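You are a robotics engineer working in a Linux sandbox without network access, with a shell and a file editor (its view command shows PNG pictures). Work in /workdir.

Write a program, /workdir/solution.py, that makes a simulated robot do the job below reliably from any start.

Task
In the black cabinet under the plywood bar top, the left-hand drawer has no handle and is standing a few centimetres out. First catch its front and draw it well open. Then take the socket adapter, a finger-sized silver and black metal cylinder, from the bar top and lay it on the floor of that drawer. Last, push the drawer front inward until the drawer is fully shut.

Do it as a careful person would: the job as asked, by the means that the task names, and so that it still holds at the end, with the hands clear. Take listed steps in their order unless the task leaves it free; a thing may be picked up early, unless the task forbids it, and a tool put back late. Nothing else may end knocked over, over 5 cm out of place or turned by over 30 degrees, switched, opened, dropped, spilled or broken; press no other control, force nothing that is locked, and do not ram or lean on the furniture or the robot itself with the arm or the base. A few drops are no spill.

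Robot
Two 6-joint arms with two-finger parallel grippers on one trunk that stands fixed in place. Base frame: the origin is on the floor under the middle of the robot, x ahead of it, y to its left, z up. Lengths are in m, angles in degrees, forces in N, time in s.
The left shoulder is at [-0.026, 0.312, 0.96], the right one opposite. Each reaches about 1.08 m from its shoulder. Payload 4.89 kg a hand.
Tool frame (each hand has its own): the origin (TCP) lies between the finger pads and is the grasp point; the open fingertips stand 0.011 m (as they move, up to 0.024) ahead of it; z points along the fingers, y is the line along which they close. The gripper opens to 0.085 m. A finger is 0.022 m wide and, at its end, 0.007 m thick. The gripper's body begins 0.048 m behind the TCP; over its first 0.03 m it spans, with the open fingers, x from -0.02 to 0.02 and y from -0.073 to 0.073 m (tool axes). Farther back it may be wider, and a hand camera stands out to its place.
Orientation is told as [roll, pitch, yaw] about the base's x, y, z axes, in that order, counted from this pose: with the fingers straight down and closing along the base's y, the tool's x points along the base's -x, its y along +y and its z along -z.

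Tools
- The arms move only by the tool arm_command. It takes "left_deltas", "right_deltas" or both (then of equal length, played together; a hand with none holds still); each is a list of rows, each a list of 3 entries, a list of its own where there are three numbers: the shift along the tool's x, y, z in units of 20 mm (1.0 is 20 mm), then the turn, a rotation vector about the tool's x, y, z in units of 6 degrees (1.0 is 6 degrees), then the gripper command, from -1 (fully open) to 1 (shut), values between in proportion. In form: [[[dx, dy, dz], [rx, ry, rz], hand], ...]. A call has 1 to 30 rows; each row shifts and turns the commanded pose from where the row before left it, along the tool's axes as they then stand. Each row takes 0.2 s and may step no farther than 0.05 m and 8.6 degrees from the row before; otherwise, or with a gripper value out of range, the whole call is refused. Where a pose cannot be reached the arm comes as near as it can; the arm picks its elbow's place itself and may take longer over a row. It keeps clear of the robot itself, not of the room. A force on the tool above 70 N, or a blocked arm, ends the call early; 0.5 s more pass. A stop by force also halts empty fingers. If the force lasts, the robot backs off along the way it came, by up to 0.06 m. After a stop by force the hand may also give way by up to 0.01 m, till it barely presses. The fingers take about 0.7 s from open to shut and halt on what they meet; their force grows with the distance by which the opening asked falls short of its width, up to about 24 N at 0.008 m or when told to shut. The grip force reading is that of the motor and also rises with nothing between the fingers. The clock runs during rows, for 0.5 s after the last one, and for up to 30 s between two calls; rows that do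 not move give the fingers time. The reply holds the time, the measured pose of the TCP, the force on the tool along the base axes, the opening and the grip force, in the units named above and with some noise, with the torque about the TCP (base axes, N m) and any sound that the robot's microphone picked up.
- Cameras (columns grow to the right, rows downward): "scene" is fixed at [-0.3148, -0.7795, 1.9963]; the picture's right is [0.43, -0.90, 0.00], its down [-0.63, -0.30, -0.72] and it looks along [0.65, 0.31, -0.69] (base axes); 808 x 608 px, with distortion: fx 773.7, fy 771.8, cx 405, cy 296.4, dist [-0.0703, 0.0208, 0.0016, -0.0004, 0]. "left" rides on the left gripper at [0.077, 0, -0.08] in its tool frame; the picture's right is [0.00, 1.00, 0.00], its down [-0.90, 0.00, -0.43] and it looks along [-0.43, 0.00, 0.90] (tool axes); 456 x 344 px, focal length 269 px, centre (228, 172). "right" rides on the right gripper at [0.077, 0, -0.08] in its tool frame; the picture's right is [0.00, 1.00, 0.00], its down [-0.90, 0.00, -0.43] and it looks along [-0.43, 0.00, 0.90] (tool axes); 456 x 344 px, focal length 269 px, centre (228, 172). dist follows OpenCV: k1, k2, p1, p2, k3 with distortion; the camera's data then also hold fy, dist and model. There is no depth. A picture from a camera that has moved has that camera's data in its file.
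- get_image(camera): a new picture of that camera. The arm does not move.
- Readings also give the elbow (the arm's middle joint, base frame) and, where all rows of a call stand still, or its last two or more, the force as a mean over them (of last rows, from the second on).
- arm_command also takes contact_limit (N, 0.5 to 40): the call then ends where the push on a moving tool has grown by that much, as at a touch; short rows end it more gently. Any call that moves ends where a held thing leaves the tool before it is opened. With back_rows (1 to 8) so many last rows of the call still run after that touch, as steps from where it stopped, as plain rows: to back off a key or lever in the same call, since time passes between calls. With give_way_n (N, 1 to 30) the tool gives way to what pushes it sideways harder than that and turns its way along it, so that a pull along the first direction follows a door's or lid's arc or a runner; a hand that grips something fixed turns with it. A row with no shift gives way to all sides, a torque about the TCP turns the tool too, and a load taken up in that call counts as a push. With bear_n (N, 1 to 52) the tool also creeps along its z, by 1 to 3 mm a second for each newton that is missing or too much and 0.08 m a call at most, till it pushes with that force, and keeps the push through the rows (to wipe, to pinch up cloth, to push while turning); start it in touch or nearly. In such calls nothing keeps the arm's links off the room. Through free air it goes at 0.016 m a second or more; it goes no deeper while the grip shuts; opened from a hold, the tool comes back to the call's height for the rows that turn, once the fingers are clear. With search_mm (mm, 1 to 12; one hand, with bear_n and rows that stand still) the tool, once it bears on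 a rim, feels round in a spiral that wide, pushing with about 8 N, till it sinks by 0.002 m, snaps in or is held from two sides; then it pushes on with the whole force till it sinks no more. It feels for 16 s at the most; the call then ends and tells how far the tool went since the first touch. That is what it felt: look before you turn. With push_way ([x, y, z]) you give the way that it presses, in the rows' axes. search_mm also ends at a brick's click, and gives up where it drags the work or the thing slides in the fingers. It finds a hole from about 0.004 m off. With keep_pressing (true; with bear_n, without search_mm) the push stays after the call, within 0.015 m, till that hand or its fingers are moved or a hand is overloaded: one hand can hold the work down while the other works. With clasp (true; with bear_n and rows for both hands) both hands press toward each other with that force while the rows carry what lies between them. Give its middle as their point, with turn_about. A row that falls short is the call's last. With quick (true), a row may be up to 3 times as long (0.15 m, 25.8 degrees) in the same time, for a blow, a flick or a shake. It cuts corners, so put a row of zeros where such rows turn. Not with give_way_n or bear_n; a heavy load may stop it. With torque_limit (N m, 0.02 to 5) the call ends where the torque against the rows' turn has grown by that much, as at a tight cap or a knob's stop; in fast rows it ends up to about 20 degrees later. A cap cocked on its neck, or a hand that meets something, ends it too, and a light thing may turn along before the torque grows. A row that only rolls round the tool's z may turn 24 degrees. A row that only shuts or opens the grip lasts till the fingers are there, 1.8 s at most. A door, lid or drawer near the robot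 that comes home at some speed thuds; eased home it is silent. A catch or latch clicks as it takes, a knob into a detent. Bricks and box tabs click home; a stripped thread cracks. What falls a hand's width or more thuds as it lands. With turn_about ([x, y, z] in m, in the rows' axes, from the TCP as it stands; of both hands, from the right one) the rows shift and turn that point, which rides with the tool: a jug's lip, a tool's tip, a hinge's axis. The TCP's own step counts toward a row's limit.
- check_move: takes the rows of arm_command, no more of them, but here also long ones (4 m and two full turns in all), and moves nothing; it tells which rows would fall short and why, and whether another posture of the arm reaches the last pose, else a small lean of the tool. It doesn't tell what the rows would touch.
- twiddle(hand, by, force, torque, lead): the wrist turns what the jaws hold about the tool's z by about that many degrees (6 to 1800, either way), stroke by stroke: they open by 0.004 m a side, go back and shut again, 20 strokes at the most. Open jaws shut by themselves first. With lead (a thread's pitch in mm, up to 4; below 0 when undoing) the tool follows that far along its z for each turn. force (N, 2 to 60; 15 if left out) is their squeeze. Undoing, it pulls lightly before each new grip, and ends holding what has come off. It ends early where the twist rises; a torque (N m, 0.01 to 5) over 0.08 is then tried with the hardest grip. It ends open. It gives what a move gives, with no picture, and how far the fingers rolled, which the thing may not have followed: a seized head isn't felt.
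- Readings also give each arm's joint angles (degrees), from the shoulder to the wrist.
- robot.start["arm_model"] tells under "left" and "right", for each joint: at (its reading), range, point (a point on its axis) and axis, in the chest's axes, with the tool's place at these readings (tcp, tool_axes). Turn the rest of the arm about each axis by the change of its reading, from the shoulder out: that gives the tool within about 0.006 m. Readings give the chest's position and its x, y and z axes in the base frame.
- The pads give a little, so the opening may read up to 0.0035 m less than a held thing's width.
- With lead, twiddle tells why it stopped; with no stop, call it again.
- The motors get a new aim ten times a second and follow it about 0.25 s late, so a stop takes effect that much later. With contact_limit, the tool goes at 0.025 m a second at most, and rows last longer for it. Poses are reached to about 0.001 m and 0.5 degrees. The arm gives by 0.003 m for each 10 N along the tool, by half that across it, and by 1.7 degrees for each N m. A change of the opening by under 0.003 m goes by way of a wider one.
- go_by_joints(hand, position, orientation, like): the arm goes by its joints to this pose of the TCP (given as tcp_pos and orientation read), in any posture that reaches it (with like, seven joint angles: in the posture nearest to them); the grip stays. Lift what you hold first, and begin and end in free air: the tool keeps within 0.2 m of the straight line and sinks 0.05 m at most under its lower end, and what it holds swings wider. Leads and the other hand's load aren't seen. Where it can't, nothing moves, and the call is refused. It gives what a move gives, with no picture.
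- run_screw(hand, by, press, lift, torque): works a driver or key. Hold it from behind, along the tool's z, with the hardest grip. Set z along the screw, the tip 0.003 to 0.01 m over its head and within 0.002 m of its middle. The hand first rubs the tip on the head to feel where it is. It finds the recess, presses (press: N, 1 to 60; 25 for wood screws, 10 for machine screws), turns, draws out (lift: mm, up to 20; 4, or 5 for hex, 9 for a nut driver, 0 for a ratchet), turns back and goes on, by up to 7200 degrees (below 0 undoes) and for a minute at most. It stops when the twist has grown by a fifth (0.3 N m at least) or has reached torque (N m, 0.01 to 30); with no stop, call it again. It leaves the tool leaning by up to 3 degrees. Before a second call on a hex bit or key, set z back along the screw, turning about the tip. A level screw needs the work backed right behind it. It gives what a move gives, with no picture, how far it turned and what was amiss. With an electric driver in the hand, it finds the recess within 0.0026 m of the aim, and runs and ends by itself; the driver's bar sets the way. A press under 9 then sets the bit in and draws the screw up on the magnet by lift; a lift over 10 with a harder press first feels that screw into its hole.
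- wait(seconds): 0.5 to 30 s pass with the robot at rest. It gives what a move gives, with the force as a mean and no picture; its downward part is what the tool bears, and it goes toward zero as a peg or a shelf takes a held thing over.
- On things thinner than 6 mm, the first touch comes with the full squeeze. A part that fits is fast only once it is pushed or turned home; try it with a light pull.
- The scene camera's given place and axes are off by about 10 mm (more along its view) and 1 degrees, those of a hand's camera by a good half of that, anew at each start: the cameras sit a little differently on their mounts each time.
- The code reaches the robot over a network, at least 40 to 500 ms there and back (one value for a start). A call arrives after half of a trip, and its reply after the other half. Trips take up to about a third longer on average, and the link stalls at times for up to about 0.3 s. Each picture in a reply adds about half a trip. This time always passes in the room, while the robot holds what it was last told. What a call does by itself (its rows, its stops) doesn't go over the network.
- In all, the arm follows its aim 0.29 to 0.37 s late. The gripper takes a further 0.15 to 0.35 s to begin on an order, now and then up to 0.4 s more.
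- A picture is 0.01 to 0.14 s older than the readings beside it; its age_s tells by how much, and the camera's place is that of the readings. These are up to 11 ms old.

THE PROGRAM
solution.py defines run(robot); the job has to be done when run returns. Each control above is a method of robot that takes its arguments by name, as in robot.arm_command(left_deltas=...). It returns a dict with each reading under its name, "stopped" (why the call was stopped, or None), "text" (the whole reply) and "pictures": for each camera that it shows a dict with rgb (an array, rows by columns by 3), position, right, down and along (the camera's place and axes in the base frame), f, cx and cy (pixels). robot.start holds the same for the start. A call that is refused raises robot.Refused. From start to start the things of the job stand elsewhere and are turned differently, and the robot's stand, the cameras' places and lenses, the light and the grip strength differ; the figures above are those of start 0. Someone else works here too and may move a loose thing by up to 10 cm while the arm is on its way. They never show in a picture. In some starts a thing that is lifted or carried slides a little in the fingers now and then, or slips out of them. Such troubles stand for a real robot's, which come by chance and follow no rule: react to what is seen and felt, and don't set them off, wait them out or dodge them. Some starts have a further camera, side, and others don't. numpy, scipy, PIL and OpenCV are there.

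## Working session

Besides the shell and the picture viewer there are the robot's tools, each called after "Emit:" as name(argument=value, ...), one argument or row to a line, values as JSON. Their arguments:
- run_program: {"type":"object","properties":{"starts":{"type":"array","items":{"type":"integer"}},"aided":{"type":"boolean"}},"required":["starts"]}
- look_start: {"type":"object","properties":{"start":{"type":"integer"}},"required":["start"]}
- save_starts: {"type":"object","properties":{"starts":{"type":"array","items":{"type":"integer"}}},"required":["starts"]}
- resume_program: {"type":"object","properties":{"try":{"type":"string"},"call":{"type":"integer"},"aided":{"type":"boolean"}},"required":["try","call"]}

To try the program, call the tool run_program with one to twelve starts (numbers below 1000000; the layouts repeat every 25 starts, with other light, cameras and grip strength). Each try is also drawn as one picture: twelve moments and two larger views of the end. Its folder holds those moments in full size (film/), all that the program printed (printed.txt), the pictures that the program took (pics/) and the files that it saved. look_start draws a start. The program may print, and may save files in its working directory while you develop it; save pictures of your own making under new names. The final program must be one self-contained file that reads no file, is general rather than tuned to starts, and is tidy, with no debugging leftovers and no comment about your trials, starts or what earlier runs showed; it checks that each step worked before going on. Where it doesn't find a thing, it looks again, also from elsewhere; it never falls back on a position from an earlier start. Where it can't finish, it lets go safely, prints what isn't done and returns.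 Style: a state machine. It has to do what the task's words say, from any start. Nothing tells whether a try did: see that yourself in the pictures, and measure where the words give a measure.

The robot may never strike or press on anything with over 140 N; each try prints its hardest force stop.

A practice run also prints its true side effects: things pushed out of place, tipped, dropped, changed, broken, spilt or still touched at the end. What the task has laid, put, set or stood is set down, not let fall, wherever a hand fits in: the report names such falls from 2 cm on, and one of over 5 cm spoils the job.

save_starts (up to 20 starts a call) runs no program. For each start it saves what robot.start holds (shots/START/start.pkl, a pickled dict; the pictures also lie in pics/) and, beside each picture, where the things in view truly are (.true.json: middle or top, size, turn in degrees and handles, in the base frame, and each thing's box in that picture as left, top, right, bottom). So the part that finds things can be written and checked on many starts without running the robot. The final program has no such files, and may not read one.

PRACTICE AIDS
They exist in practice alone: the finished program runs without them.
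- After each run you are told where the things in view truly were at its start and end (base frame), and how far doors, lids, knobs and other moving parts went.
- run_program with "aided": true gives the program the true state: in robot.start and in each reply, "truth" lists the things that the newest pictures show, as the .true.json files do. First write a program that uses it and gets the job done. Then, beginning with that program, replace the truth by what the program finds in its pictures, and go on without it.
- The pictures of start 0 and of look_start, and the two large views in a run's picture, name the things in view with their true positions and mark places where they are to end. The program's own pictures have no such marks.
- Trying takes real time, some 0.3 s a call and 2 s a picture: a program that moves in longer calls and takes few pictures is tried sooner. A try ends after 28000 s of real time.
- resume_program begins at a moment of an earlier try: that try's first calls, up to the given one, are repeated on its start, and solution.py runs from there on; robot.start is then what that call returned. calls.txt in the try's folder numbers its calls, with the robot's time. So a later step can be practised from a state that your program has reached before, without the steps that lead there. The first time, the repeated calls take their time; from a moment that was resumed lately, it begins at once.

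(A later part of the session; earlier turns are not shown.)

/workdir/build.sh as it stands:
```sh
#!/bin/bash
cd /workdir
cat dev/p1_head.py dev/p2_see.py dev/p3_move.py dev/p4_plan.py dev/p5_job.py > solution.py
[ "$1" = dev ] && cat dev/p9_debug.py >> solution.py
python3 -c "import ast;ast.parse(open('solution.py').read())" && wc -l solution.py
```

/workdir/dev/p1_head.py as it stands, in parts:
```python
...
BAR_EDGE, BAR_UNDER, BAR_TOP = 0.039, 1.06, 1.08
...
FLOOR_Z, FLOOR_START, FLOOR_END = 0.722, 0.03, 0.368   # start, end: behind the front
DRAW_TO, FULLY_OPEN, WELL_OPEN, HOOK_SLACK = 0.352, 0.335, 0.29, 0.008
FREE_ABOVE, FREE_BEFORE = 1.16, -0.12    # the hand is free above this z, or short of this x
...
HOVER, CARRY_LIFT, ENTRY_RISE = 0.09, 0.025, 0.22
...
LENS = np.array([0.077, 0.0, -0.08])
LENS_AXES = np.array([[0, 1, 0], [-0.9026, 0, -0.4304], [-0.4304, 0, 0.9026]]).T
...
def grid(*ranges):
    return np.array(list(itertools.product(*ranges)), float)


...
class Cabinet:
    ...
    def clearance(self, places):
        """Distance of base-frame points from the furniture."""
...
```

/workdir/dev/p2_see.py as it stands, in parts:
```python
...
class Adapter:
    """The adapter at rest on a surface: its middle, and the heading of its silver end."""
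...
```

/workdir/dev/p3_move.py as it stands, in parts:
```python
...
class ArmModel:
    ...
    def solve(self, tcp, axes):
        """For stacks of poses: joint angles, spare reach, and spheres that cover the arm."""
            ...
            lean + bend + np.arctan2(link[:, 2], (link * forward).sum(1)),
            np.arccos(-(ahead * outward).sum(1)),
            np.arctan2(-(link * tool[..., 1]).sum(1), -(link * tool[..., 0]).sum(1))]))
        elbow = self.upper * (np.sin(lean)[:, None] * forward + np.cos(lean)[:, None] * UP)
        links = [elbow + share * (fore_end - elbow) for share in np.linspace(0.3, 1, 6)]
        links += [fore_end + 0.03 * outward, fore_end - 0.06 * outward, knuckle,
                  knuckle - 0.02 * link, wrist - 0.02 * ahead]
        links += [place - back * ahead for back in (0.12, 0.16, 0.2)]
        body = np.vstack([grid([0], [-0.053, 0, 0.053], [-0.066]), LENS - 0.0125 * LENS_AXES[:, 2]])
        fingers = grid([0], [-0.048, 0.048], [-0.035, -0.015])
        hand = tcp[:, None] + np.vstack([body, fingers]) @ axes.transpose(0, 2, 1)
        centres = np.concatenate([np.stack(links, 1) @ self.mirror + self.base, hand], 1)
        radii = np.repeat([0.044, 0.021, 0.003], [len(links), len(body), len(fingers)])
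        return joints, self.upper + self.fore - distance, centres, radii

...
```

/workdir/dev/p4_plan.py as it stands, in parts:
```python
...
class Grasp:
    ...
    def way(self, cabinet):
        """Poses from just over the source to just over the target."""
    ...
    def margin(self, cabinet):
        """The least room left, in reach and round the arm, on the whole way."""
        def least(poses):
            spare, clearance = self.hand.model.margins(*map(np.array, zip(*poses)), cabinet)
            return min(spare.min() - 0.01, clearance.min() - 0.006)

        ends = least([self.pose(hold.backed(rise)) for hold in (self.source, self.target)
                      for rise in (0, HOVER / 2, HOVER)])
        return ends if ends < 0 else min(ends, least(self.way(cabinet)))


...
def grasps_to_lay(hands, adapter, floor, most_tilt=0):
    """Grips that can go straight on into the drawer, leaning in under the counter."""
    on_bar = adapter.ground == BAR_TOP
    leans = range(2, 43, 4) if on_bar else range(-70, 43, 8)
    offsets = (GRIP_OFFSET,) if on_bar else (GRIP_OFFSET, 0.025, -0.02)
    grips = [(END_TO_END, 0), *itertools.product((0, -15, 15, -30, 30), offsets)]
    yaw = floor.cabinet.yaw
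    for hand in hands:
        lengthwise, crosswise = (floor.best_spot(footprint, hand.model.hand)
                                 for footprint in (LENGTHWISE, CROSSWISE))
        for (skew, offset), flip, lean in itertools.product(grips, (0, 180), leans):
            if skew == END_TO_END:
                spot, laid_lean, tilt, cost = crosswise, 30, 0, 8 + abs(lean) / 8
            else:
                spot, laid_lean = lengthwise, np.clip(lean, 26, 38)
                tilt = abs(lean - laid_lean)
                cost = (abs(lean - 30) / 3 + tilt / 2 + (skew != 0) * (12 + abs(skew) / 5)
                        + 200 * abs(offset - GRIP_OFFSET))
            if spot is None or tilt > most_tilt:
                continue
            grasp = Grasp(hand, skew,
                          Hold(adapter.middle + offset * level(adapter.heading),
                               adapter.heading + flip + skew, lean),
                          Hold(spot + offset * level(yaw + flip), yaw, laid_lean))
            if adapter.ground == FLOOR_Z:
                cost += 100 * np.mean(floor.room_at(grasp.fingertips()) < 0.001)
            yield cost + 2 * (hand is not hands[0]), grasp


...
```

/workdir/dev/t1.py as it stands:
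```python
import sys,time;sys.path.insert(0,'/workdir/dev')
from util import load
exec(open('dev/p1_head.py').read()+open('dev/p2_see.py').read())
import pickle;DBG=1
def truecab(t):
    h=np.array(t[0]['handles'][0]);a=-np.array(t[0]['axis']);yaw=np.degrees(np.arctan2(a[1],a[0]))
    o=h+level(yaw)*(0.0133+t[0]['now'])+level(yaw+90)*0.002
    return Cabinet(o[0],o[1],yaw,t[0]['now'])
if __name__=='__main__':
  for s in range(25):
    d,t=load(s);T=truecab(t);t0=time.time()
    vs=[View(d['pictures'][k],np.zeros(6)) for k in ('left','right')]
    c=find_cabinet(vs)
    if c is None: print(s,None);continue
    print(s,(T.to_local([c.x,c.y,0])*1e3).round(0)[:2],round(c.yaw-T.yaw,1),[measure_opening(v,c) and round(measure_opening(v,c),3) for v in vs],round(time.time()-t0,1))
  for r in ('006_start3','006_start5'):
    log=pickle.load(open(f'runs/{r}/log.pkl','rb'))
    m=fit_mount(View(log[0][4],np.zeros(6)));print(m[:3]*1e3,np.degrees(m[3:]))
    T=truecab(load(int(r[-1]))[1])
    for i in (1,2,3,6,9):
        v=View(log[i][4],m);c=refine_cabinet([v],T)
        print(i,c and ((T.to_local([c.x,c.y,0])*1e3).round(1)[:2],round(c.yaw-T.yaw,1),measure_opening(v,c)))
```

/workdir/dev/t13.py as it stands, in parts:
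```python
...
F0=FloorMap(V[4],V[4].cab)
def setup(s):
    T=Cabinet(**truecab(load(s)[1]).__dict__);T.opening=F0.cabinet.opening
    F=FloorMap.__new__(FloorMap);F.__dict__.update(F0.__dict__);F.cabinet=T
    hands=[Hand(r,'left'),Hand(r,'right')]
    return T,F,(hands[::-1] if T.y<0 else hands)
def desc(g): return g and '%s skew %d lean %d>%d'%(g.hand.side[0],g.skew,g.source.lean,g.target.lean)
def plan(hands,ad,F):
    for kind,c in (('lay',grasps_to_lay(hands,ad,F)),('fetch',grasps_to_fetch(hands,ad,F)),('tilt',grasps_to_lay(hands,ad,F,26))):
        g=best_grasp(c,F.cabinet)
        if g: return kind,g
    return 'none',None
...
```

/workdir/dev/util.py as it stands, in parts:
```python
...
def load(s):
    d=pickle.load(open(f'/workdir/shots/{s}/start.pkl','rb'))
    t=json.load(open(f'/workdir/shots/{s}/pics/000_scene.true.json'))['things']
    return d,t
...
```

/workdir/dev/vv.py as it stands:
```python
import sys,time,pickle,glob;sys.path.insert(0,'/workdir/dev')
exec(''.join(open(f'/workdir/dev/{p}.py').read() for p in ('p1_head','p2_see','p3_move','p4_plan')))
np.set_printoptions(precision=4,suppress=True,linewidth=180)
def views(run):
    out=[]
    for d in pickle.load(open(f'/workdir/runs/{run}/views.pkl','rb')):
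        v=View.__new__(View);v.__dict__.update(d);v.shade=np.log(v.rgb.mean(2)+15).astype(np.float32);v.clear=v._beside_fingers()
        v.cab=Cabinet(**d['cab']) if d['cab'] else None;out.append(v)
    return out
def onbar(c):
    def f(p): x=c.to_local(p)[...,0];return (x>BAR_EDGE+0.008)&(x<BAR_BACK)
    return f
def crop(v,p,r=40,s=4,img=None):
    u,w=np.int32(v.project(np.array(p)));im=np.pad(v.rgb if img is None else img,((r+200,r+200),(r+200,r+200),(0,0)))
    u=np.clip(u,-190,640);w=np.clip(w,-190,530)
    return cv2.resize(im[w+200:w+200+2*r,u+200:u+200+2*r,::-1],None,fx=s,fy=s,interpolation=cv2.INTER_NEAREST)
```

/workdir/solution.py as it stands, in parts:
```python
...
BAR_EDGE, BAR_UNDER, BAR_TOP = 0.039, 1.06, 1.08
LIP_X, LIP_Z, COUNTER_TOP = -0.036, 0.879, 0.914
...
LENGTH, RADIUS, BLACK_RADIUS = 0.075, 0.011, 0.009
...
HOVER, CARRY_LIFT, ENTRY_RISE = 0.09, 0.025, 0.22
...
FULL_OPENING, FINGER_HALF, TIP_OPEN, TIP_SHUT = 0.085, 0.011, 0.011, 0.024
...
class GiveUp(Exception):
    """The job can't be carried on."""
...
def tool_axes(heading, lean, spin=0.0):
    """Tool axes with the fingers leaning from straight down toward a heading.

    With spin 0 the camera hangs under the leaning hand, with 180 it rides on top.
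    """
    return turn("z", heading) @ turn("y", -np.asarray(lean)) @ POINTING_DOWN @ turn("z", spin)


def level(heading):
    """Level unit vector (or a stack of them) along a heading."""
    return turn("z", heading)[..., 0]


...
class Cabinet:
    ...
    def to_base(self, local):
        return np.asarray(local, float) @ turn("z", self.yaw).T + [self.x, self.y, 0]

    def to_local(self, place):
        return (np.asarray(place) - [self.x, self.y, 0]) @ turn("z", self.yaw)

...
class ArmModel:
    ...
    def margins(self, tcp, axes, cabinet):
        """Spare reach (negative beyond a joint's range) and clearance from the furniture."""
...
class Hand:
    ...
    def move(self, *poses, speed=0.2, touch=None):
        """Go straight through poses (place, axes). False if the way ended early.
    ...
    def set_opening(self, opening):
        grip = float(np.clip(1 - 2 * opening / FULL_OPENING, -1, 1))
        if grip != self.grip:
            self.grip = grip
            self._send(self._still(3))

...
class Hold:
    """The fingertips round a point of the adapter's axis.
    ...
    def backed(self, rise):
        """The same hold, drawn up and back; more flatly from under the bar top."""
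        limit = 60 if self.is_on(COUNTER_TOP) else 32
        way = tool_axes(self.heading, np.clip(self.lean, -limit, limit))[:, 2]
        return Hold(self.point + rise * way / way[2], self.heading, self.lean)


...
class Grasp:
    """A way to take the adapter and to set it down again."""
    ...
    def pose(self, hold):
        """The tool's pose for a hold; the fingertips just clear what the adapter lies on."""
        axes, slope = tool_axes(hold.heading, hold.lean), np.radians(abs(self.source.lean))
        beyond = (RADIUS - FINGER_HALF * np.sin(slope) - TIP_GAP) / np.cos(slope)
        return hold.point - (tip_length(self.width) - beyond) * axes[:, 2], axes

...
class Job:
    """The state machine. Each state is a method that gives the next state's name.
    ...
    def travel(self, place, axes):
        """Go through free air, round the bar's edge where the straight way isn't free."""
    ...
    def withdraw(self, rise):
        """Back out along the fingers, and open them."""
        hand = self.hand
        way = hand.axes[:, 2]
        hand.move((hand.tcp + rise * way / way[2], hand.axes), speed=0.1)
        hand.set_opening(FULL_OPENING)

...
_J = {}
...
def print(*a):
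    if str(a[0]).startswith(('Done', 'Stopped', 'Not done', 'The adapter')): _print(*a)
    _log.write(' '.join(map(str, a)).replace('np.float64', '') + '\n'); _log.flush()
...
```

```bash
cd /workdir && cat > dev/p9_probe.py <<'E'


# DEV ONLY: feel what stops the hand over the counter
def _probe(self):
    hand, c = self.hand, self.cabinet
    for x, heading, lean in ((0.066, -9, 34), (0.066, 0, 42), (0.09, 0, 50), (0.04, 0, 26)):
        hold = Hold(c.to_base([x, 0.087, COUNTER_TOP + RADIUS]), heading + c.yaw, lean)
        g = Grasp(hand, 15, hold, hold)
        print('probe', x, heading, lean, hand.model.margins(*g.pose(hold), c), c.to_local(g.pose(hold)[0]))
        hand.set_opening(FULL_OPENING)
        self.travel(*g.pose(hold.backed(HOVER)))
        hand.set_opening(g.spread)
        hand.move(g.pose(hold), speed=0.015, touch=6)
        r = _J['reply']; print(r['text'])
        for cam in ('side', 'scene'): hand.robot.get_image(camera=cam)
        self.withdraw(HOVER)
    raise GiveUp('probed')
_mc = Job.measure_cabinet
def _m(self):
    r = _mc(self)
    return _probe(self) if r == 'draw_open' else r
Job.measure_cabinet = _m
E
./build.sh dev; cat dev/p9_probe.py >> solution.py
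```

```text
1179 solution.py
```

Emit:
run_program(
  starts=[111],
)

```text
start 111: the program ran to its end; ended at 121 s after 48 calls; force stops 0; side effects: none; picture: runs/023_start111/film.png
truly, at the start (base frame, m): far black cabinet left drawer middle [0.827, 0.184, 0.749], slid to 0.06 (shut 0.0, open 0.36); socket adapter middle [0.812, 0.073, 1.091], turned -58.0 degrees; far black cabinet left drawer floor top [0.857, 0.182, 0.722], turned -90.0 degrees
truly, at the end (base frame, m): far black cabinet left drawer middle [0.827, 0.184, 0.749], slid to 0.06 (shut 0.0, open 0.36); socket adapter middle [0.812, 0.073, 1.091], turned -58.0 degrees; far black cabinet left drawer floor top [0.857, 0.182, 0.722], turned -90.0 degrees
truly, parts that move: far black cabinet left drawer slides from 0 (shut) to 360 (open) mm: 60 at the start, 60 to 60 on the way, 60 at the end; bar clamp jaw slides from -80 (shut) to 100 (open) mm: 0 at the start, 0 to 0 on the way, 0 at the end; bar clamp trigger slides from 0 (shut) to 10 (open) mm: -0 at the start, -0 to -0 on the way, -0 at the end
Stopped: probed.
Not done: draw the drawer open, lay the adapter in it, push the drawer shut.
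```

```bash
cd /workdir && d=$(ls -d runs/*_start111 | tail -1); echo $d; sed -n '/^probe/,$p' $d/log.txt | grep -v "^right\|^chest\|joint\|^$\|^pict" | cut -c1-330; ls $d/pics/*.png
```

```text
runs/023_start111
probe 0.066 -9 34 (array([0.3078]), array([0.0097])) [0.0551 0.0887 0.9413]
   l 6  at [-0.1204  0.0981  1.1602] F [0.5, -0.4, 0.2] w 0.085 t 30.8   
   l 7  at [-0.0054  0.0986  1.0315] F [-0.1, 0.6, -0.3] w 0.085 t 33.1   
   l 3  at [-0.0054  0.0986  1.0315] F [0.7, -0.9, -0.2] w 0.0492 t 35.3   
   l 39 6 at [0.0388 0.091  0.965 ] F [-1.6, -1.4, 0.0] w 0.0492 t 42.2 stopped in row 30 (left hand): the force on the tool changed by as much as was asked; the commanded pose now l  
time_s: 42.2
left_tcp_pos: [0.7557, 0.2754, 0.965]
left_orientation: [-0.1, -34.2, -8.3]
left_ft_force: [-1.6, -1.4, 0.0]
left_wrist_torque: [0.06, -0.1, 0.0]
left_opening: 0.0492
left_gripper_force: 0.0
left_elbow: [0.2263, 0.4157, 1.3517]
stopped in row 30 (left hand): the force on the tool changed by as much as was asked; the commanded pose now lies on the row's line, as far along as the tool got
   l 8  at [-0.021   0.1005  1.0552] F [0.0, -0.4, -0.3] w 0.0492 t 45.5   
   l 3  at [-0.0209  0.1005  1.0552] F [-0.3, 0.0, 0.5] w 0.0852 t 47.5   
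probe 0.066 0 42 (array([0.3314]), array([0.0298])) [0.052  0.087  0.9405]
   l 6  at [-0.1191  0.0874  1.1606] F [0.2, 0.1, 0.1] w 0.0852 t 49.6   
   l 6  at [-0.0298  0.0859  1.0292] F [0.3, -0.4, 0.0] w 0.0852 t 51.7   
   l 3  at [-0.0299  0.0859  1.0293] F [-0.1, -0.1, 0.4] w 0.0496 t 53.6   
   l 43 6 at [0.0499 0.0871 0.9424] F [-1.0, -0.5, 0.8] w 0.0496 t 64.1   
time_s: 64.1
left_tcp_pos: [0.7668, 0.2715, 0.9424]
left_orientation: [0.0, -41.9, 0.2]
left_ft_force: [-1.0, -0.5, 0.8]
left_mean force: [0.35, 0.05, 0.08]
left_wrist_torque: [0.05, -0.01, -0.01]
left_opening: 0.0496
left_gripper_force: 0.0
left_elbow: [0.2599, 0.4072, 1.3323]
   l 9  at [-0.0314  0.0872  1.0321] F [0.0, -0.1, 0.2] w 0.0496 t 67.7   
   l 3  at [-0.0314  0.0872  1.0321] F [0.6, -0.1, 0.4] w 0.0854 t 69.7   
probe 0.09 0 50 (array([0.3294]), array([0.003])) [0.073  0.087  0.9393]
   l 6  at [-0.1209  0.0864  1.1605] F [-0.2, -1.2, 0.7] w 0.0854 t 71.8   
   l 6  at [-0.0337  0.087   1.0291] F [0.0, 0.4, 0.6] w 0.0854 t 74.0   
   l 3  at [-0.0338  0.087   1.0293] F [-0.6, -0.3, 0.3] w 0.0491 t 76.1   
   l 49 6 at [0.0748 0.0868 0.9387] F [-0.5, -0.4, -0.2] w 0.0491 t 87.8   
time_s: 87.8
left_tcp_pos: [0.7917, 0.2713, 0.9387]
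left_orientation: [-0.2, -50.2, 0.4]
left_ft_force: [-0.5, -0.4, -0.2]
left_mean force: [-0.02, -0.03, -0.22]
left_wrist_torque: [0.01, 0.0, -0.02]
left_opening: 0.0491
left_gripper_force: 0.1
left_elbow: [0.2923, 0.4088, 1.3183]
   l 10  at [-0.0334  0.0866  1.0283] F [-0.3, 0.7, 0.2] w 0.0491 t 91.5   
   l 3  at [-0.0333  0.0866  1.0282] F [0.1, 0.0, -0.6] w 0.085 t 93.7   
probe 0.04 0 26 (array([0.2968]), array([0.0166])) [0.0319 0.087  0.9416]
   l 6  at [-0.1192  0.0852  1.1602] F [0.3, -0.5, 0.2] w 0.085 t 95.8   
   l 7  at [-0.0125  0.0878  1.0313] F [0.5, 0.0, 0.1] w 0.085 t 98.1   
   l 3  at [-0.0125  0.0879  1.0313] F [-0.6, 0.3, 0.3] w 0.0491 t 100.3   
   l 36 6 at [0.0304 0.0887 0.9426] F [-0.2, 0.0, 0.3] w 0.0491 t 109.4   
time_s: 109.4
left_tcp_pos: [0.7473, 0.273, 0.9426]
left_orientation: [0.0, -25.8, 0.3]
left_ft_force: [-0.2, 0.0, 0.3]
left_mean force: [0.13, 0.06, 0.25]
left_wrist_torque: [0.0, 0.0, 0.01]
left_opening: 0.0491
left_gripper_force: 0.0
left_elbow: [0.2383, 0.4066, 1.3482]
   l 7  at [-0.0131  0.0892  1.0329] F [-0.3, -0.6, -0.9] w 0.0491 t 112.5   
   l 3  at [-0.013   0.0892  1.0328] F [0.5, -0.4, 0.1] w 0.0852 t 114.7   
Stopped: probed.
   l 7  at [-0.1199  0.0884  1.1603] F [0.8, 0.4, -0.3] w 0.0852 t 117.0   
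   l 12  at [-0.4146  0.3202  1.3016] F [0.0, -0.5, 0.3] w 0.0852 t 120.4   
Not done: draw the drawer open, lay the adapter in it, push the drawer shut.
runs/023_start111/pics/000_left.png
runs/023_start111/pics/000_right.png
runs/023_start111/pics/000_scene.png
runs/023_start111/pics/000_side.png
runs/023_start111/pics/004_left.png
runs/023_start111/pics/007_left.png
runs/023_start111/pics/010_left.png
runs/023_start111/pics/012_left.png
runs/023_start111/pics/015_left.png
runs/023_start111/pics/022_side.png
runs/023_start111/pics/023_scene.png
runs/023_start111/pics/033_side.png
runs/023_start111/pics/034_scene.png
runs/023_start111/pics/044_side.png
runs/023_start111/pics/045_scene.png
runs/023_start111/pics/056_side.png
runs/023_start111/pics/057_scene.png
```

```bash
cd /workdir && python3 - <<'E'
import cv2,numpy as np
a=cv2.imread('runs/023_start111/pics/022_side.png');b=cv2.imread('runs/023_start111/pics/023_scene.png');print(a.shape,b.shape)
h=max(a.shape[0],b.shape[0]);f=lambda i:np.pad((255*(i/255.)**0.7).astype(np.uint8),((0,h-i.shape[0]),(0,0),(0,0)))
cv2.imwrite('/tmp/m.png',np.hstack([f(a),f(b)]))
E
```

```text
(368, 496, 3) (608, 808, 3)
```

View /tmp/m.png

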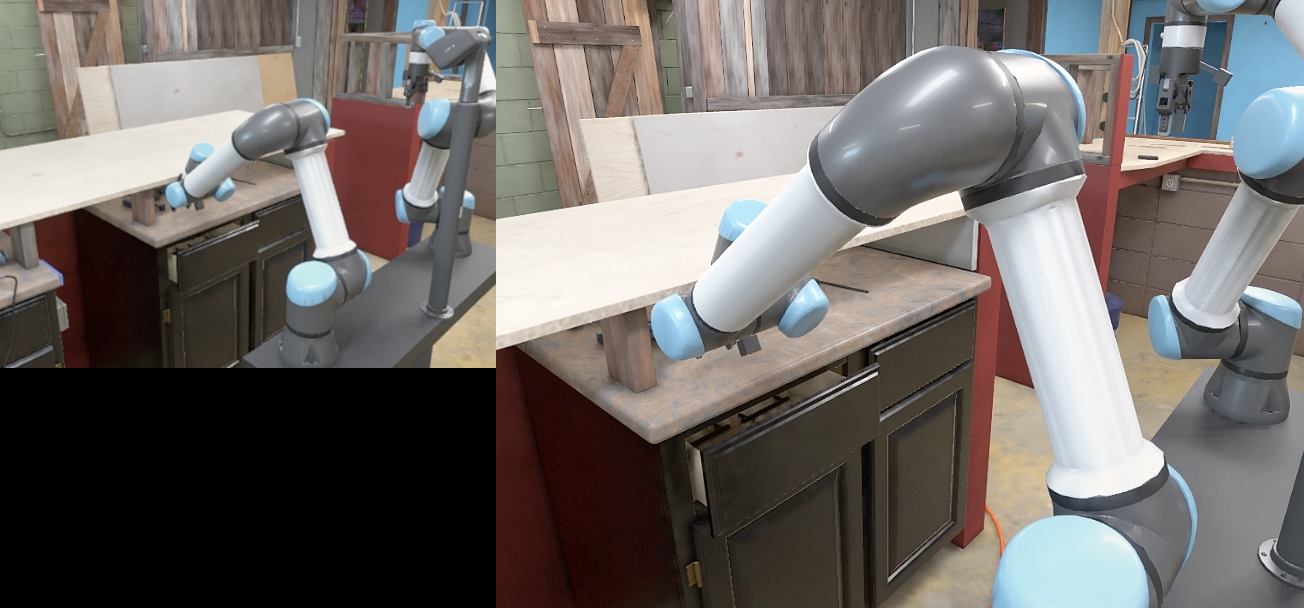

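```bash
cd /workdir && cat > dev/p9_probe.py <<'E'


# DEV ONLY: feel the hand's width on the bar's edge
def _probe(self):
    hand, c = self.hand, self.cabinet
    for back, heading, lean in ((0.06, 0, 0), (0.095, 0, 0), (0.125, 0, 0), (0.095, 15, 0), (0.095, -15, 0), (0.095, 45, 0), (0.125, 45, 0), (0.095, 0, 34), (0.125, 0, 34), (0.095, -9, 34)):
        axes = tool_axes(heading + c.yaw, lean)
        edge = c.to_base([BAR_EDGE, 0.0, 1.065])
        pose = lambda gap: (edge - gap * level(c.yaw) + back * axes[:, 2], axes)
        hand.move(pose(0.105), speed=0.1) if hand.tcp[2] < 1.03 else self.travel(*pose(0.105))
        hand.move(pose(0.0), speed=0.012, touch=4)
        r = _J['reply']
        print('probe', back, heading, lean, 'edge corners in tool frame', (c.to_base([[BAR_EDGE, 0, 1.06], [BAR_EDGE, 0, 1.08]]) - hand.tcp) @ hand.axes, r['left_wrist_torque'], r['left_ft_force'])
        hand.move(pose(0.105), speed=0.1)
    raise GiveUp('probed')
_mc = Job.measure_cabinet
def _m(self):
    r = _mc(self)
    return _probe(self) if r == 'draw_open' else r
Job.measure_cabinet = _m
E
./build.sh dev; cat dev/p9_probe.py >> solution.py
```

```text
1179 solution.py
```

Emit:
run_program(
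  starts=[111],
)

```text
start 111: the program ran to its end; ended at 137 s after 45 calls; force stops 0; side effects: none; picture: runs/024_start111/film.png
truly, at the start (base frame, m): far black cabinet left drawer middle [0.827, 0.184, 0.749], slid to 0.06 (shut 0.0, open 0.36); socket adapter middle [0.812, 0.073, 1.091], turned -58.0 degrees; far black cabinet left drawer floor top [0.857, 0.182, 0.722], turned -90.0 degrees
truly, at the end (base frame, m): far black cabinet left drawer middle [0.827, 0.184, 0.749], slid to 0.06 (shut 0.0, open 0.36); socket adapter middle [0.812, 0.073, 1.091], turned -58.0 degrees; far black cabinet left drawer floor top [0.857, 0.182, 0.722], turned -90.0 degrees
truly, parts that move: far black cabinet left drawer slides from 0 (shut) to 360 (open) mm: 60 at the start, 60 to 60 on the way, 60 at the end; bar clamp jaw slides from -80 (shut) to 100 (open) mm: 0 at the start, 0 to 0 on the way, 0 at the end; bar clamp trigger slides from 0 (shut) to 10 (open) mm: -0 at the start, -0 to -0 on the way, -0 at the end
Stopped: probed.
Not done: draw the drawer open, lay the adapter in it, push the drawer shut.
```

```bash
cd /workdir && d=$(ls -d runs/*_start111 | tail -1); echo $d; grep -A1 "^probe" $d/log.txt | grep -v "^--" | paste - - | cut -c1-200; grep -c stopped $d/log.txt
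```

```text
runs/024_start111
probe 0.06 0 0 edge corners in tool frame [[-0.0214 -0.0004 -0.0549]	 [-0.0214 -0.0004 -0.0749]] [0.0, -0.08, -0.04] [-1.1, -0.8, -0.4]
probe 0.095 0 0 edge corners in tool frame [[-0.055   0.     -0.0896]	 [-0.055   0.     -0.1096]] [-0.01, 0.03, -0.01] [0.6, -0.3, -0.1]
probe 0.125 0 0 edge corners in tool frame [[-0.0392 -0.0005 -0.1186]	 [-0.0394 -0.0005 -0.1386]] [0.05, -0.34, -0.04] [-2.6, -1.2, 0.1]
probe 0.095 15 0 edge corners in tool frame [[-0.055  -0.016  -0.0895]	 [-0.0551 -0.0161 -0.1095]] [0.0, -0.01, 0.04] [-0.9, -0.3, -0.1]
probe 0.095 -15 0 edge corners in tool frame [[-0.0553  0.0153 -0.0905]	 [-0.0553  0.0154 -0.1105]] [0.01, 0.0, 0.01] [-0.2, -1.0, 0.0]
probe 0.095 45 0 edge corners in tool frame [[-0.0409 -0.0408 -0.0899]	 [-0.0408 -0.0408 -0.1099]] [-0.02, 0.03, -0.01] [-0.1, 0.1, 0.0]
probe 0.125 45 0 edge corners in tool frame [[-0.0275 -0.0279 -0.1202]	 [-0.0276 -0.0279 -0.1402]] [0.01, 0.01, 0.01] [0.3, -0.1, -0.6]
probe 0.095 0 34 edge corners in tool frame [[-0.0312 -0.0012 -0.0659]	 [-0.0426 -0.0012 -0.0824]] [-0.03, 0.01, -0.02] [-1.0, 0.3, 2.6]
probe 0.125 0 34 edge corners in tool frame [[-0.0542 -0.0004 -0.0828]	 [-0.0653 -0.0004 -0.0994]] [-0.01, -0.02, 0.03] [-0.5, 0.5, 0.0]
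probe 0.095 -9 34 edge corners in tool frame [[-0.0325  0.0059 -0.0649]	 [-0.0438  0.0059 -0.0814]] [-0.01, -0.06, 0.02] [0.4, -0.4, 0.4]
10
```

```bash
cd /workdir && cat > dev/sub.py <<'E'
def sub(path, pairs):
    s=open(path).read()
    for a,b in pairs:
        assert s.count(a)==1,(path,a,s.count(a))
        s=s.replace(a,b)
    open(path,'w').write(s)
E
python3 dev/t13.py l > /tmp/l_before.txt
python3 - <<'E'
import sys;sys.path.insert(0,'dev')
from sub import sub
sub('dev/p3_move.py',[
("""        body = np.vstack([grid([0], [-0.053, 0, 0.053], [-0.066]), LENS - 0.0125 * LENS_AXES[:, 2]])
        fingers = grid([0], [-0.048, 0.048], [-0.035, -0.015])
""","""        knuckles = grid([0], [-0.053, 0, 0.053], [-0.066])
        back_block = grid([-0.04], [-0.018, 0.018], [-0.096])
        body = np.vstack([knuckles, back_block, LENS - 0.0125 * LENS_AXES[:, 2]])
        fingers = grid([0], [-0.048, 0.048], [-0.035, -0.015])
"""),
])
sub('dev/p4_plan.py',[("for rise in (0, HOVER / 2, HOVER)])","for rise in np.linspace(0, HOVER, 7)])")])
E
sed -i 's/knuckles = grid/palm = grid/; s/\[knuckles, back_block/[palm, back_block/' dev/p3_move.py
python3 dev/t13.py l > /tmp/l_after.txt; paste /tmp/l_before.txt /tmp/l_after.txt | column -t -s$'\t'; python3 dev/t13.py f
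```

```text
Counter({(0.722, 'lay'): 49, (0.914, 'lay'): 34, (0.914, 'none'): 21, (0.722, 'none'): 10, (0.914, 'tilt'): 5, (0.722, 'tilt'): 1}) 4.9
Counter({'34': 44, None: 31, '30': 30, '26': 9, '38': 6})
0.722 [-0.02, -0.11] -75 | 0.722 [-0.01, -0.06] 54 | 0.722 [-0.01, -0.06] 75 | 0.722 [-0.01, 0.11] -18 | 0.722 [0.0, 0.0] -59 | 0.722 [-0.0, 0.06] -42 | 0.722 [0.01, -0.08] 65 | 0.722 [0.01, -0.06] 78 | 0.722 [0.03, -0.05] -76 | 0.722 [0.03, 0.05] 80 | 0.914 [0.07, -0.04] -64 | 0.914 [0.08, -0.22] 73 | 0.914 [0.09, -0.2] -62 | 0.914 [0.09, -0.18] -7 | 0.914 [0.09, -0.07] 37 | 0.914 [0.09, 0.01] 75 | 0.914 [0.09, 0.04] 7 | 0.914 [0.09, 0.07] 52 | 0.914 [0.1, -0.2] -44 | 0.914 [0.1, -0.16] 83 | 0.914 [0.1, -0.12] 16 | 0.914 [0.1, -0.05] -77 | 0.914 [0.1, 0.04] -61 | 0.914 [0.1, 0.07] -86 | 0.914 [0.11, -0.19] -18 | 0.914 [0.11, -0.16] -43 | 0.914 [0.11, -0.14] 22 | 0.914 [0.11, 0.05] 81 | 0.914 [0.11, 0.07] -75 | 0.914 [0.12, -0.21] 2 | 0.914 [0.12, -0.17] 2 | bash: column: command not found
```

```bash
cd /workdir && paste -d'|' /tmp/l_before.txt /tmp/l_after.txt
```

```text
0 lay r skew 0 lean 30>30 0.014 0.1|0 lay r skew 0 lean 30>30 0.013 0.1
1 lay l skew 90 lean 34>30 0.014 0.2|1 lay l skew 90 lean 34>30 0.007 0.6
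2 lay r skew 0 lean 38>38 0.011 0.1|2 lay r skew 0 lean 38>38 0.011 0.2
3 lay l skew 90 lean 26>30 0.013 0.2|3 lay l skew 90 lean 26>30 0.007 0.5
4 fetch l skew -20 lean 54>54 0.018 1.6|4 fetch l skew -20 lean 54>54 0.018 4.0
5 lay r skew 0 lean 30>30 0.014 0.1|5 lay r skew 0 lean 30>30 0.013 0.1
6 lay r skew 90 lean 34>30 0.014 0.3|6 lay r skew 90 lean 34>30 0.01 0.5
7 lay l skew 0 lean 38>38 0.011 0.2|7 lay l skew 0 lean 38>38 0.008 0.2
8 lay r skew 0 lean 38>38 0.011 0.1|8 lay r skew 0 lean 38>38 0.01 0.2
9 lay l skew 90 lean 38>30 0.012 0.2|9 lay l skew 90 lean 38>30 0.007 0.6
10 fetch l skew 0 lean 42>42 0.012 1.3|10 fetch l skew 0 lean 42>42 0.012 2.6
11 lay l skew 0 lean 30>30 0.016 0.1|11 lay l skew 0 lean 34>34 0.016 0.2
12 lay l skew 90 lean 38>30 0.012 0.4|12 lay l skew 90 lean 38>30 0.007 0.7
13 lay l skew 0 lean 38>38 0.011 0.2|13 lay l skew 0 lean 38>38 0.008 0.2
14 lay r skew 90 lean 38>30 0.014 0.3|14 lay r skew 90 lean 34>30 0.01 0.5
15 lay r skew 0 lean 34>34 0.014 0.1|15 lay r skew 0 lean 34>34 0.014 0.2
16 lay l skew 0 lean 34>34 0.016 0.1|16 lay l skew 0 lean 38>38 0.008 0.2
17 lay r skew 90 lean 42>30 0.005 0.4|17 lay r skew 90 lean 42>30 0.005 0.6
18 fetch l skew 90 lean -48>-48 0.016 5.9|18 fetch l skew 90 lean -48>-48 0.016 10.7
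19 lay l skew 90 lean 42>30 0.005 0.4|19 lay l skew 90 lean 42>30 0.005 0.6
20 lay r skew 90 lean 30>30 0.014 0.3|20 lay r skew 90 lean 30>30 0.01 0.5
21 lay l skew 90 lean 34>30 0.014 0.3|21 lay l skew 90 lean 34>30 0.007 0.5
22 lay l skew 90 lean 26>30 0.013 0.3|22 lay l skew 90 lean 26>30 0.007 0.5
23 fetch r skew 30 lean 42>42 0.008 5.1|23 fetch r skew 30 lean 42>42 0.008 9.4
24 lay r skew 90 lean 34>30 0.014 0.3|24 lay r skew 90 lean 34>30 0.01 0.5
```

```bash
cd /workdir && python3 - <<'E'
import sys;sys.path.insert(0,'dev')
from sub import sub
sub('dev/p4_plan.py',[
("""        ends = least([self.pose(hold.backed(rise)) for hold in (self.source, self.target)
                      for rise in np.linspace(0, HOVER, 7)])
        return ends if ends < 0 else min(ends, least(self.way(cabinet)))
""","""        def approaches(rises):
            return [self.pose(hold.backed(rise))
                    for hold in (self.source, self.target) for rise in rises]

        ends = least(approaches([0]))
        return ends if ends < 0 else least(approaches(np.linspace(0, HOVER, 7)) + self.way(cabinet))
"""),
("range(-70, 43, 8)","range(-70, 51, 4)")])
E
python3 dev/t13.py l > /tmp/l_after.txt; paste -d'|' /tmp/l_before.txt /tmp/l_after.txt | awk -F'|' '{print $2}' | tr '\n' ';'; echo; python3 dev/t13.py f
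cat > dev/t22.py <<'E'
exec(open('dev/t13.py').read().split("if __name__")[0])
T,F,hands=setup(11)
kind,G=plan(hands,Adapter(T.to_base([0.084,0.0795,COUNTER_TOP+RADIUS]),336,COUNTER_TOP),F);print(kind,desc(G),G and (T.to_local(G.source.point),G.margin(T)))
# where is the least clearance in an ordinary lay
for s in (1,3,7):
    T,F,hands=setup(s);a=[x for x in load(s)[1] if 'adapter' in x['name']][0]
    k,g=plan(hands,Adapter(np.array(a['centre']),a['yaw']+180,BAR_TOP),F)
    P=[g.pose(g.target.backed(r)) for r in np.linspace(0,ENTRY_RISE,23)];tcp,ax=map(np.array,zip(*P))
    j,sp,c,r=g.hand.model.solve(tcp,ax);d=T.clearance(c)-r;i,k=np.unravel_index(d.argmin(),d.shape)
    print(s,desc(g),T.to_local(g.target.point),'least',d.min().round(4),'at rise',i*0.01,'sphere',k,T.to_local(c[i,k]))
E
python3 dev/t22.py
```

```text
0 lay r skew 0 lean 30>30 0.013 0.2;1 lay l skew 90 lean 34>30 0.007 0.3;2 lay r skew 0 lean 38>38 0.011 0.2;3 lay l skew 90 lean 26>30 0.007 0.4;4 fetch l skew -20 lean 54>54 0.018 1.9;5 lay r skew 0 lean 30>30 0.013 0.2;6 lay r skew 90 lean 34>30 0.01 0.3;7 lay l skew 0 lean 38>38 0.008 0.2;8 lay r skew 0 lean 38>38 0.01 0.2;9 lay l skew 90 lean 38>30 0.007 0.3;10 fetch l skew 0 lean 42>42 0.012 1.3;11 lay l skew 0 lean 34>34 0.016 0.2;12 lay l skew 90 lean 38>30 0.007 0.4;13 lay l skew 0 lean 38>38 0.008 0.2;14 lay r skew 90 lean 34>30 0.01 0.3;15 lay r skew 0 lean 34>34 0.014 0.2;16 lay l skew 0 lean 38>38 0.008 0.2;17 lay r skew 90 lean 42>30 0.005 0.3;18 fetch l skew 90 lean -48>-48 0.016 4.1;19 lay l skew 90 lean 42>30 0.005 0.3;20 lay r skew 90 lean 30>30 0.01 0.3;21 lay l skew 90 lean 34>30 0.007 0.3;22 lay l skew 90 lean 26>30 0.007 0.3;23 fetch r skew 30 lean 42>42 0.008 3.4;24 lay r skew 90 lean 34>30 0.01 0.3;
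Counter({(0.722, 'lay'): 49, (0.914, 'lay'): 37, (0.914, 'none'): 14, (0.722, 'none'): 10, (0.914, 'tilt'): 9, (0.722, 'tilt'): 1}) 4.0
Counter({'30': 42, '38': 28, None: 24, '34': 20, '26': 6})
0.722 [-0.02, -0.11] -75 | 0.722 [-0.01, -0.06] 54 | 0.722 [-0.01, -0.06] 75 | 0.722 [-0.01, 0.11] -18 | 0.722 [0.0, 0.0] -59 | 0.722 [-0.0, 0.06] -42 | 0.722 [0.01, -0.08] 65 | 0.722 [0.01, -0.06] 78 | 0.722 [0.03, -0.05] -76 | 0.722 [0.03, 0.05] 80 | 0.914 [0.08, -0.22] 73 | 0.914 [0.09, -0.2] -62 | 0.914 [0.09, 0.01] 75 | 0.914 [0.1, -0.16] 83 | 0.914 [0.1, -0.05] -77 | 0.914 [0.1, 0.04] -61 | 0.914 [0.1, 0.07] -86 | 0.914 [0.11, -0.19] -18 | 0.914 [0.11, -0.16] -43 | 0.914 [0.11, -0.14] 22 | 0.914 [0.11, 0.05] 81 | 0.914 [0.11, 0.07] -75 | 0.914 [0.12, -0.21] 2 | 0.914 [0.12, -0.17] 2 | tilt r skew 30 lean 42>38 (array([0.0657, 0.0876, 0.925 ]), np.float64(0.0020015052126598192))
1 l skew 90 lean 34>30 [-0.0387  0.059   0.733 ] least 0.0128 at rise 0.02 sphere 17 [-0.0689  0.041   0.8652]Traceback (most recent call last):
  File "/workdir/dev/t22.py", line 6, in <module>
    T,F,hands=setup(s);a=[x for x in load(s)[1] if 'adapter' in x['name']][0]
              ~~~~~^^^
  File "<string>", line 11, in setup
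  File "<string>", line 551, in __init__
AttributeError: 'numpy.ndarray' object has no attribute 'start'. Did you mean: 'sort'?
```

```bash
cd /workdir && grep -h "Hold(" runs/01[89]*/log.txt | awk '{print $2, $0}' | sed -E 's/^(-?[0-9]+) .*\[ *(-?[0-9.]+) +(-?[0-9.]+) +([0-9.]+) *\]$/\1 \2 \3 \4/' | awk '$4<0.8{printf "%s:%s ", $1, $2}'; echo
sed -i 's/spot, laid_lean, tilt, cost = crosswise, 30, 0/spot, laid_lean, tilt, cost = crosswise, 34, 0/' dev/p4_plan.py; python3 dev/t13.py l | tr '\n' ';'
```

```text
0:-0.0446 90:-0.0333 0:-0.0422 0:-0.0178 0:-0.0396 0:-0.044 0:-0.044 0:-0.044 0:-0.044 90:-0.0401 0:-0.0198 0:-0.0402 90:-0.0374 0:-0.0196 0:-0.0376 90:-0.0354 0:-0.0181 90:-0.0415 0:-0.0422 0:-0.0196 0:-0.0196 90:-0.0419 0:-0.0241 90:-0.0361 90:-0.0361 90:-0.0398 90:-0.0398 90:-0.0392 90:-0.037 0:-0.0251 
0 lay r skew 0 lean 30>30 0.013 0.2;1 lay l skew 90 lean 34>34 0.012 0.3;2 lay r skew 0 lean 38>38 0.011 0.2;3 lay l skew 90 lean 26>34 0.011 0.3;4 fetch l skew -20 lean 54>54 0.018 1.9;5 lay r skew 0 lean 30>30 0.013 0.1;6 lay r skew 90 lean 34>34 0.012 0.3;7 lay l skew 0 lean 38>38 0.008 0.2;8 lay r skew 0 lean 38>38 0.01 0.2;9 lay l skew 90 lean 38>34 0.012 0.3;10 fetch l skew 0 lean 42>42 0.012 1.2;11 lay l skew 0 lean 34>34 0.016 0.2;12 lay l skew 90 lean 38>34 0.012 0.3;13 lay l skew 0 lean 38>38 0.008 0.2;14 lay r skew 90 lean 34>34 0.012 0.3;15 lay r skew 0 lean 34>34 0.014 0.2;16 lay l skew 0 lean 38>38 0.008 0.2;17 lay r skew 90 lean 42>34 0.005 0.3;18 fetch l skew 90 lean -48>-48 0.016 4.0;19 lay l skew 90 lean 42>34 0.005 0.3;20 lay r skew 90 lean 30>34 0.012 0.3;21 lay l skew 90 lean 34>34 0.012 0.3;22 lay l skew 90 lean 26>34 0.011 0.3;23 fetch r skew 30 lean 42>42 0.008 3.4;24 lay r skew 90 lean 34>34 0.012 0.3;
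```

```bash
cd /workdir && cat > dev/t23.py <<'E'
exec(open('dev/t13.py').read().split("if __name__")[0])
def one(a):
    s,d=a;T,F,hands=setup(s);T.opening-=d;F.x=F.x+d;a=[x for x in load(s)[1] if 'adapter' in x['name']][0]
    k,g=plan(hands,Adapter(np.array(a['centre']),a['yaw']+180,BAR_TOP),F)
    return '%d:%s'%(s,k[0]+('%d'%g.skew if g else ''))
if __name__=='__main__':
    print(F0.cabinet.opening)
    with Pool(2) as P:
        for d in (0,0.006,0.012,0.018): print(d,*P.map(one,[(s,d) for s in range(25)]))
E
python3 dev/t23.py; grep -h -A6 "== check_open" runs/01[89]*/log.txt | grep -o "opening=(*0.3[0-9]*" | cut -c9-15 | sort | tr '\n' ' '
```

```text
0.35273708115510766
0 0:l0 1:l90 2:l0 3:l90 4:f-20 5:l0 6:l90 7:l0 8:l0 9:l90 10:f0 11:l0 12:l90 13:l0 14:l90 15:l0 16:l0 17:l90 18:f90 19:l90 20:l90 21:l90 22:l90 23:f30 24:l90
0.006 0:l0 1:l90 2:l0 3:l90 4:f-20 5:l0 6:l90 7:l0 8:l0 9:l90 10:f0 11:l0 12:l90 13:l0 14:l90 15:l0 16:l0 17:l90 18:f90 19:l90 20:l90 21:l90 22:l90 23:f30 24:l90
0.012 0:l0 1:l90 2:l0 3:l90 4:t-30 5:l0 6:l90 7:f0 8:l0 9:l90 10:f-20 11:l0 12:l90 13:n 14:l90 15:l0 16:l90 17:l90 18:n 19:l90 20:l90 21:l90 22:l90 23:f30 24:l90
0.018 0:l0 1:l90 2:l0 3:l90 4:t-30 5:l0 6:l90 7:f0 8:l0 9:l90 10:n 11:l0 12:l90 13:n 14:l90 15:l0 16:l90 17:l90 18:n 19:l90 20:l90 21:l90 22:l90 23:n 24:l90
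(0.3472 (0.3481 (0.3493 (0.3498 (0.3498 (0.3500 (0.3500 (0.3501 (0.3502 (0.3509 (0.3514 (0.3514 (0.3515 (0.3515 (0.3515 (0.3518 (0.3519 (0.3520 (0.3525 (0.3530 (0.3531 (0.3535 (0.3540 (0.3561 
```

```bash
cd /workdir && python3 - <<'E'
import sys;sys.path.insert(0,'dev')
from sub import sub
sub('dev/p3_move.py',[("grid([-0.04], [-0.018, 0.018], [-0.096])","grid([-0.037], [-0.018, 0.018], [-0.094])")])
sub('dev/p4_plan.py',[("np.clip(lean, 26, 38)","np.clip(lean, 26, 42)")])
sub('dev/p1_head.py',[("0.352, 0.335, 0.29","0.352, 0.342, 0.29")])
E
python3 dev/t23.py; python3 dev/t13.py l | tr '\n' ';'; echo; python3 dev/t13.py f | head -2; python3 dev/t22.py 2>/dev/null | head -1
```

```text
0.35273708115510766
0 0:l0 1:l90 2:l0 3:l0 4:f0 5:l0 6:l90 7:l0 8:l0 9:l90 10:l0 11:l0 12:l90 13:l0 14:l90 15:l0 16:l0 17:l90 18:f90 19:l90 20:l90 21:l90 22:l90 23:l30 24:l90
0.006 0:l0 1:l90 2:l0 3:l0 4:f0 5:l0 6:l90 7:l0 8:l0 9:l90 10:l0 11:l0 12:l90 13:l0 14:l90 15:l0 16:l0 17:l90 18:f90 19:l90 20:l90 21:l90 22:l90 23:l30 24:l90
0.012 0:l0 1:l90 2:l0 3:l0 4:f0 5:l0 6:l90 7:l0 8:l0 9:l90 10:l0 11:l0 12:l90 13:l0 14:l90 15:l0 16:l0 17:l90 18:f90 19:l90 20:l90 21:l90 22:l90 23:l30 24:l90
0.018 0:l0 1:l90 2:l0 3:l0 4:f0 5:l0 6:l90 7:l0 8:l0 9:l90 10:l0 11:l0 12:l90 13:l0 14:l90 15:l0 16:l0 17:l90 18:f90 19:l90 20:l90 21:l90 22:l90 23:l30 24:l90
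0 lay r skew 0 lean 30>30 0.014 0.2;1 lay l skew 90 lean 34>34 0.012 0.3;2 lay r skew 0 lean 38>38 0.011 0.2;3 lay l skew 0 lean 42>42 0.001 0.2;4 fetch r skew 0 lean -48>-48 0.019 1.6;5 lay r skew 0 lean 30>30 0.014 0.1;6 lay r skew 90 lean 34>34 0.012 0.3;7 lay l skew 0 lean 38>38 0.011 0.2;8 lay r skew 0 lean 38>38 0.01 0.2;9 lay l skew 90 lean 38>34 0.012 0.3;10 lay l skew 0 lean 42>42 0.002 0.2;11 lay l skew 0 lean 30>30 0.012 0.1;12 lay l skew 90 lean 38>34 0.012 0.3;13 lay l skew 0 lean 38>38 0.011 0.2;14 lay r skew 90 lean 34>34 0.012 0.3;15 lay r skew 0 lean 34>34 0.014 0.2;16 lay l skew 0 lean 38>38 0.011 0.2;17 lay r skew 90 lean 42>34 0.005 0.3;18 fetch l skew 90 lean -48>-48 0.016 3.7;19 lay l skew 90 lean 42>34 0.005 0.3;20 lay r skew 90 lean 30>34 0.012 0.3;21 lay l skew 90 lean 34>34 0.012 0.3;22 lay l skew 90 lean 26>34 0.011 0.3;23 lay r skew 30 lean 42>42 0.001 0.4;24 lay r skew 90 lean 34>34 0.012 0.3;
Counter({(0.722, 'lay'): 50, (0.914, 'lay'): 38, (0.914, 'none'): 21, (0.722, 'none'): 10, (0.914, 'tilt'): 1}) 4.0
Counter({'34': 36, None: 31, '38': 21, '30': 20, '26': 7, '42': 5})
none None None
```

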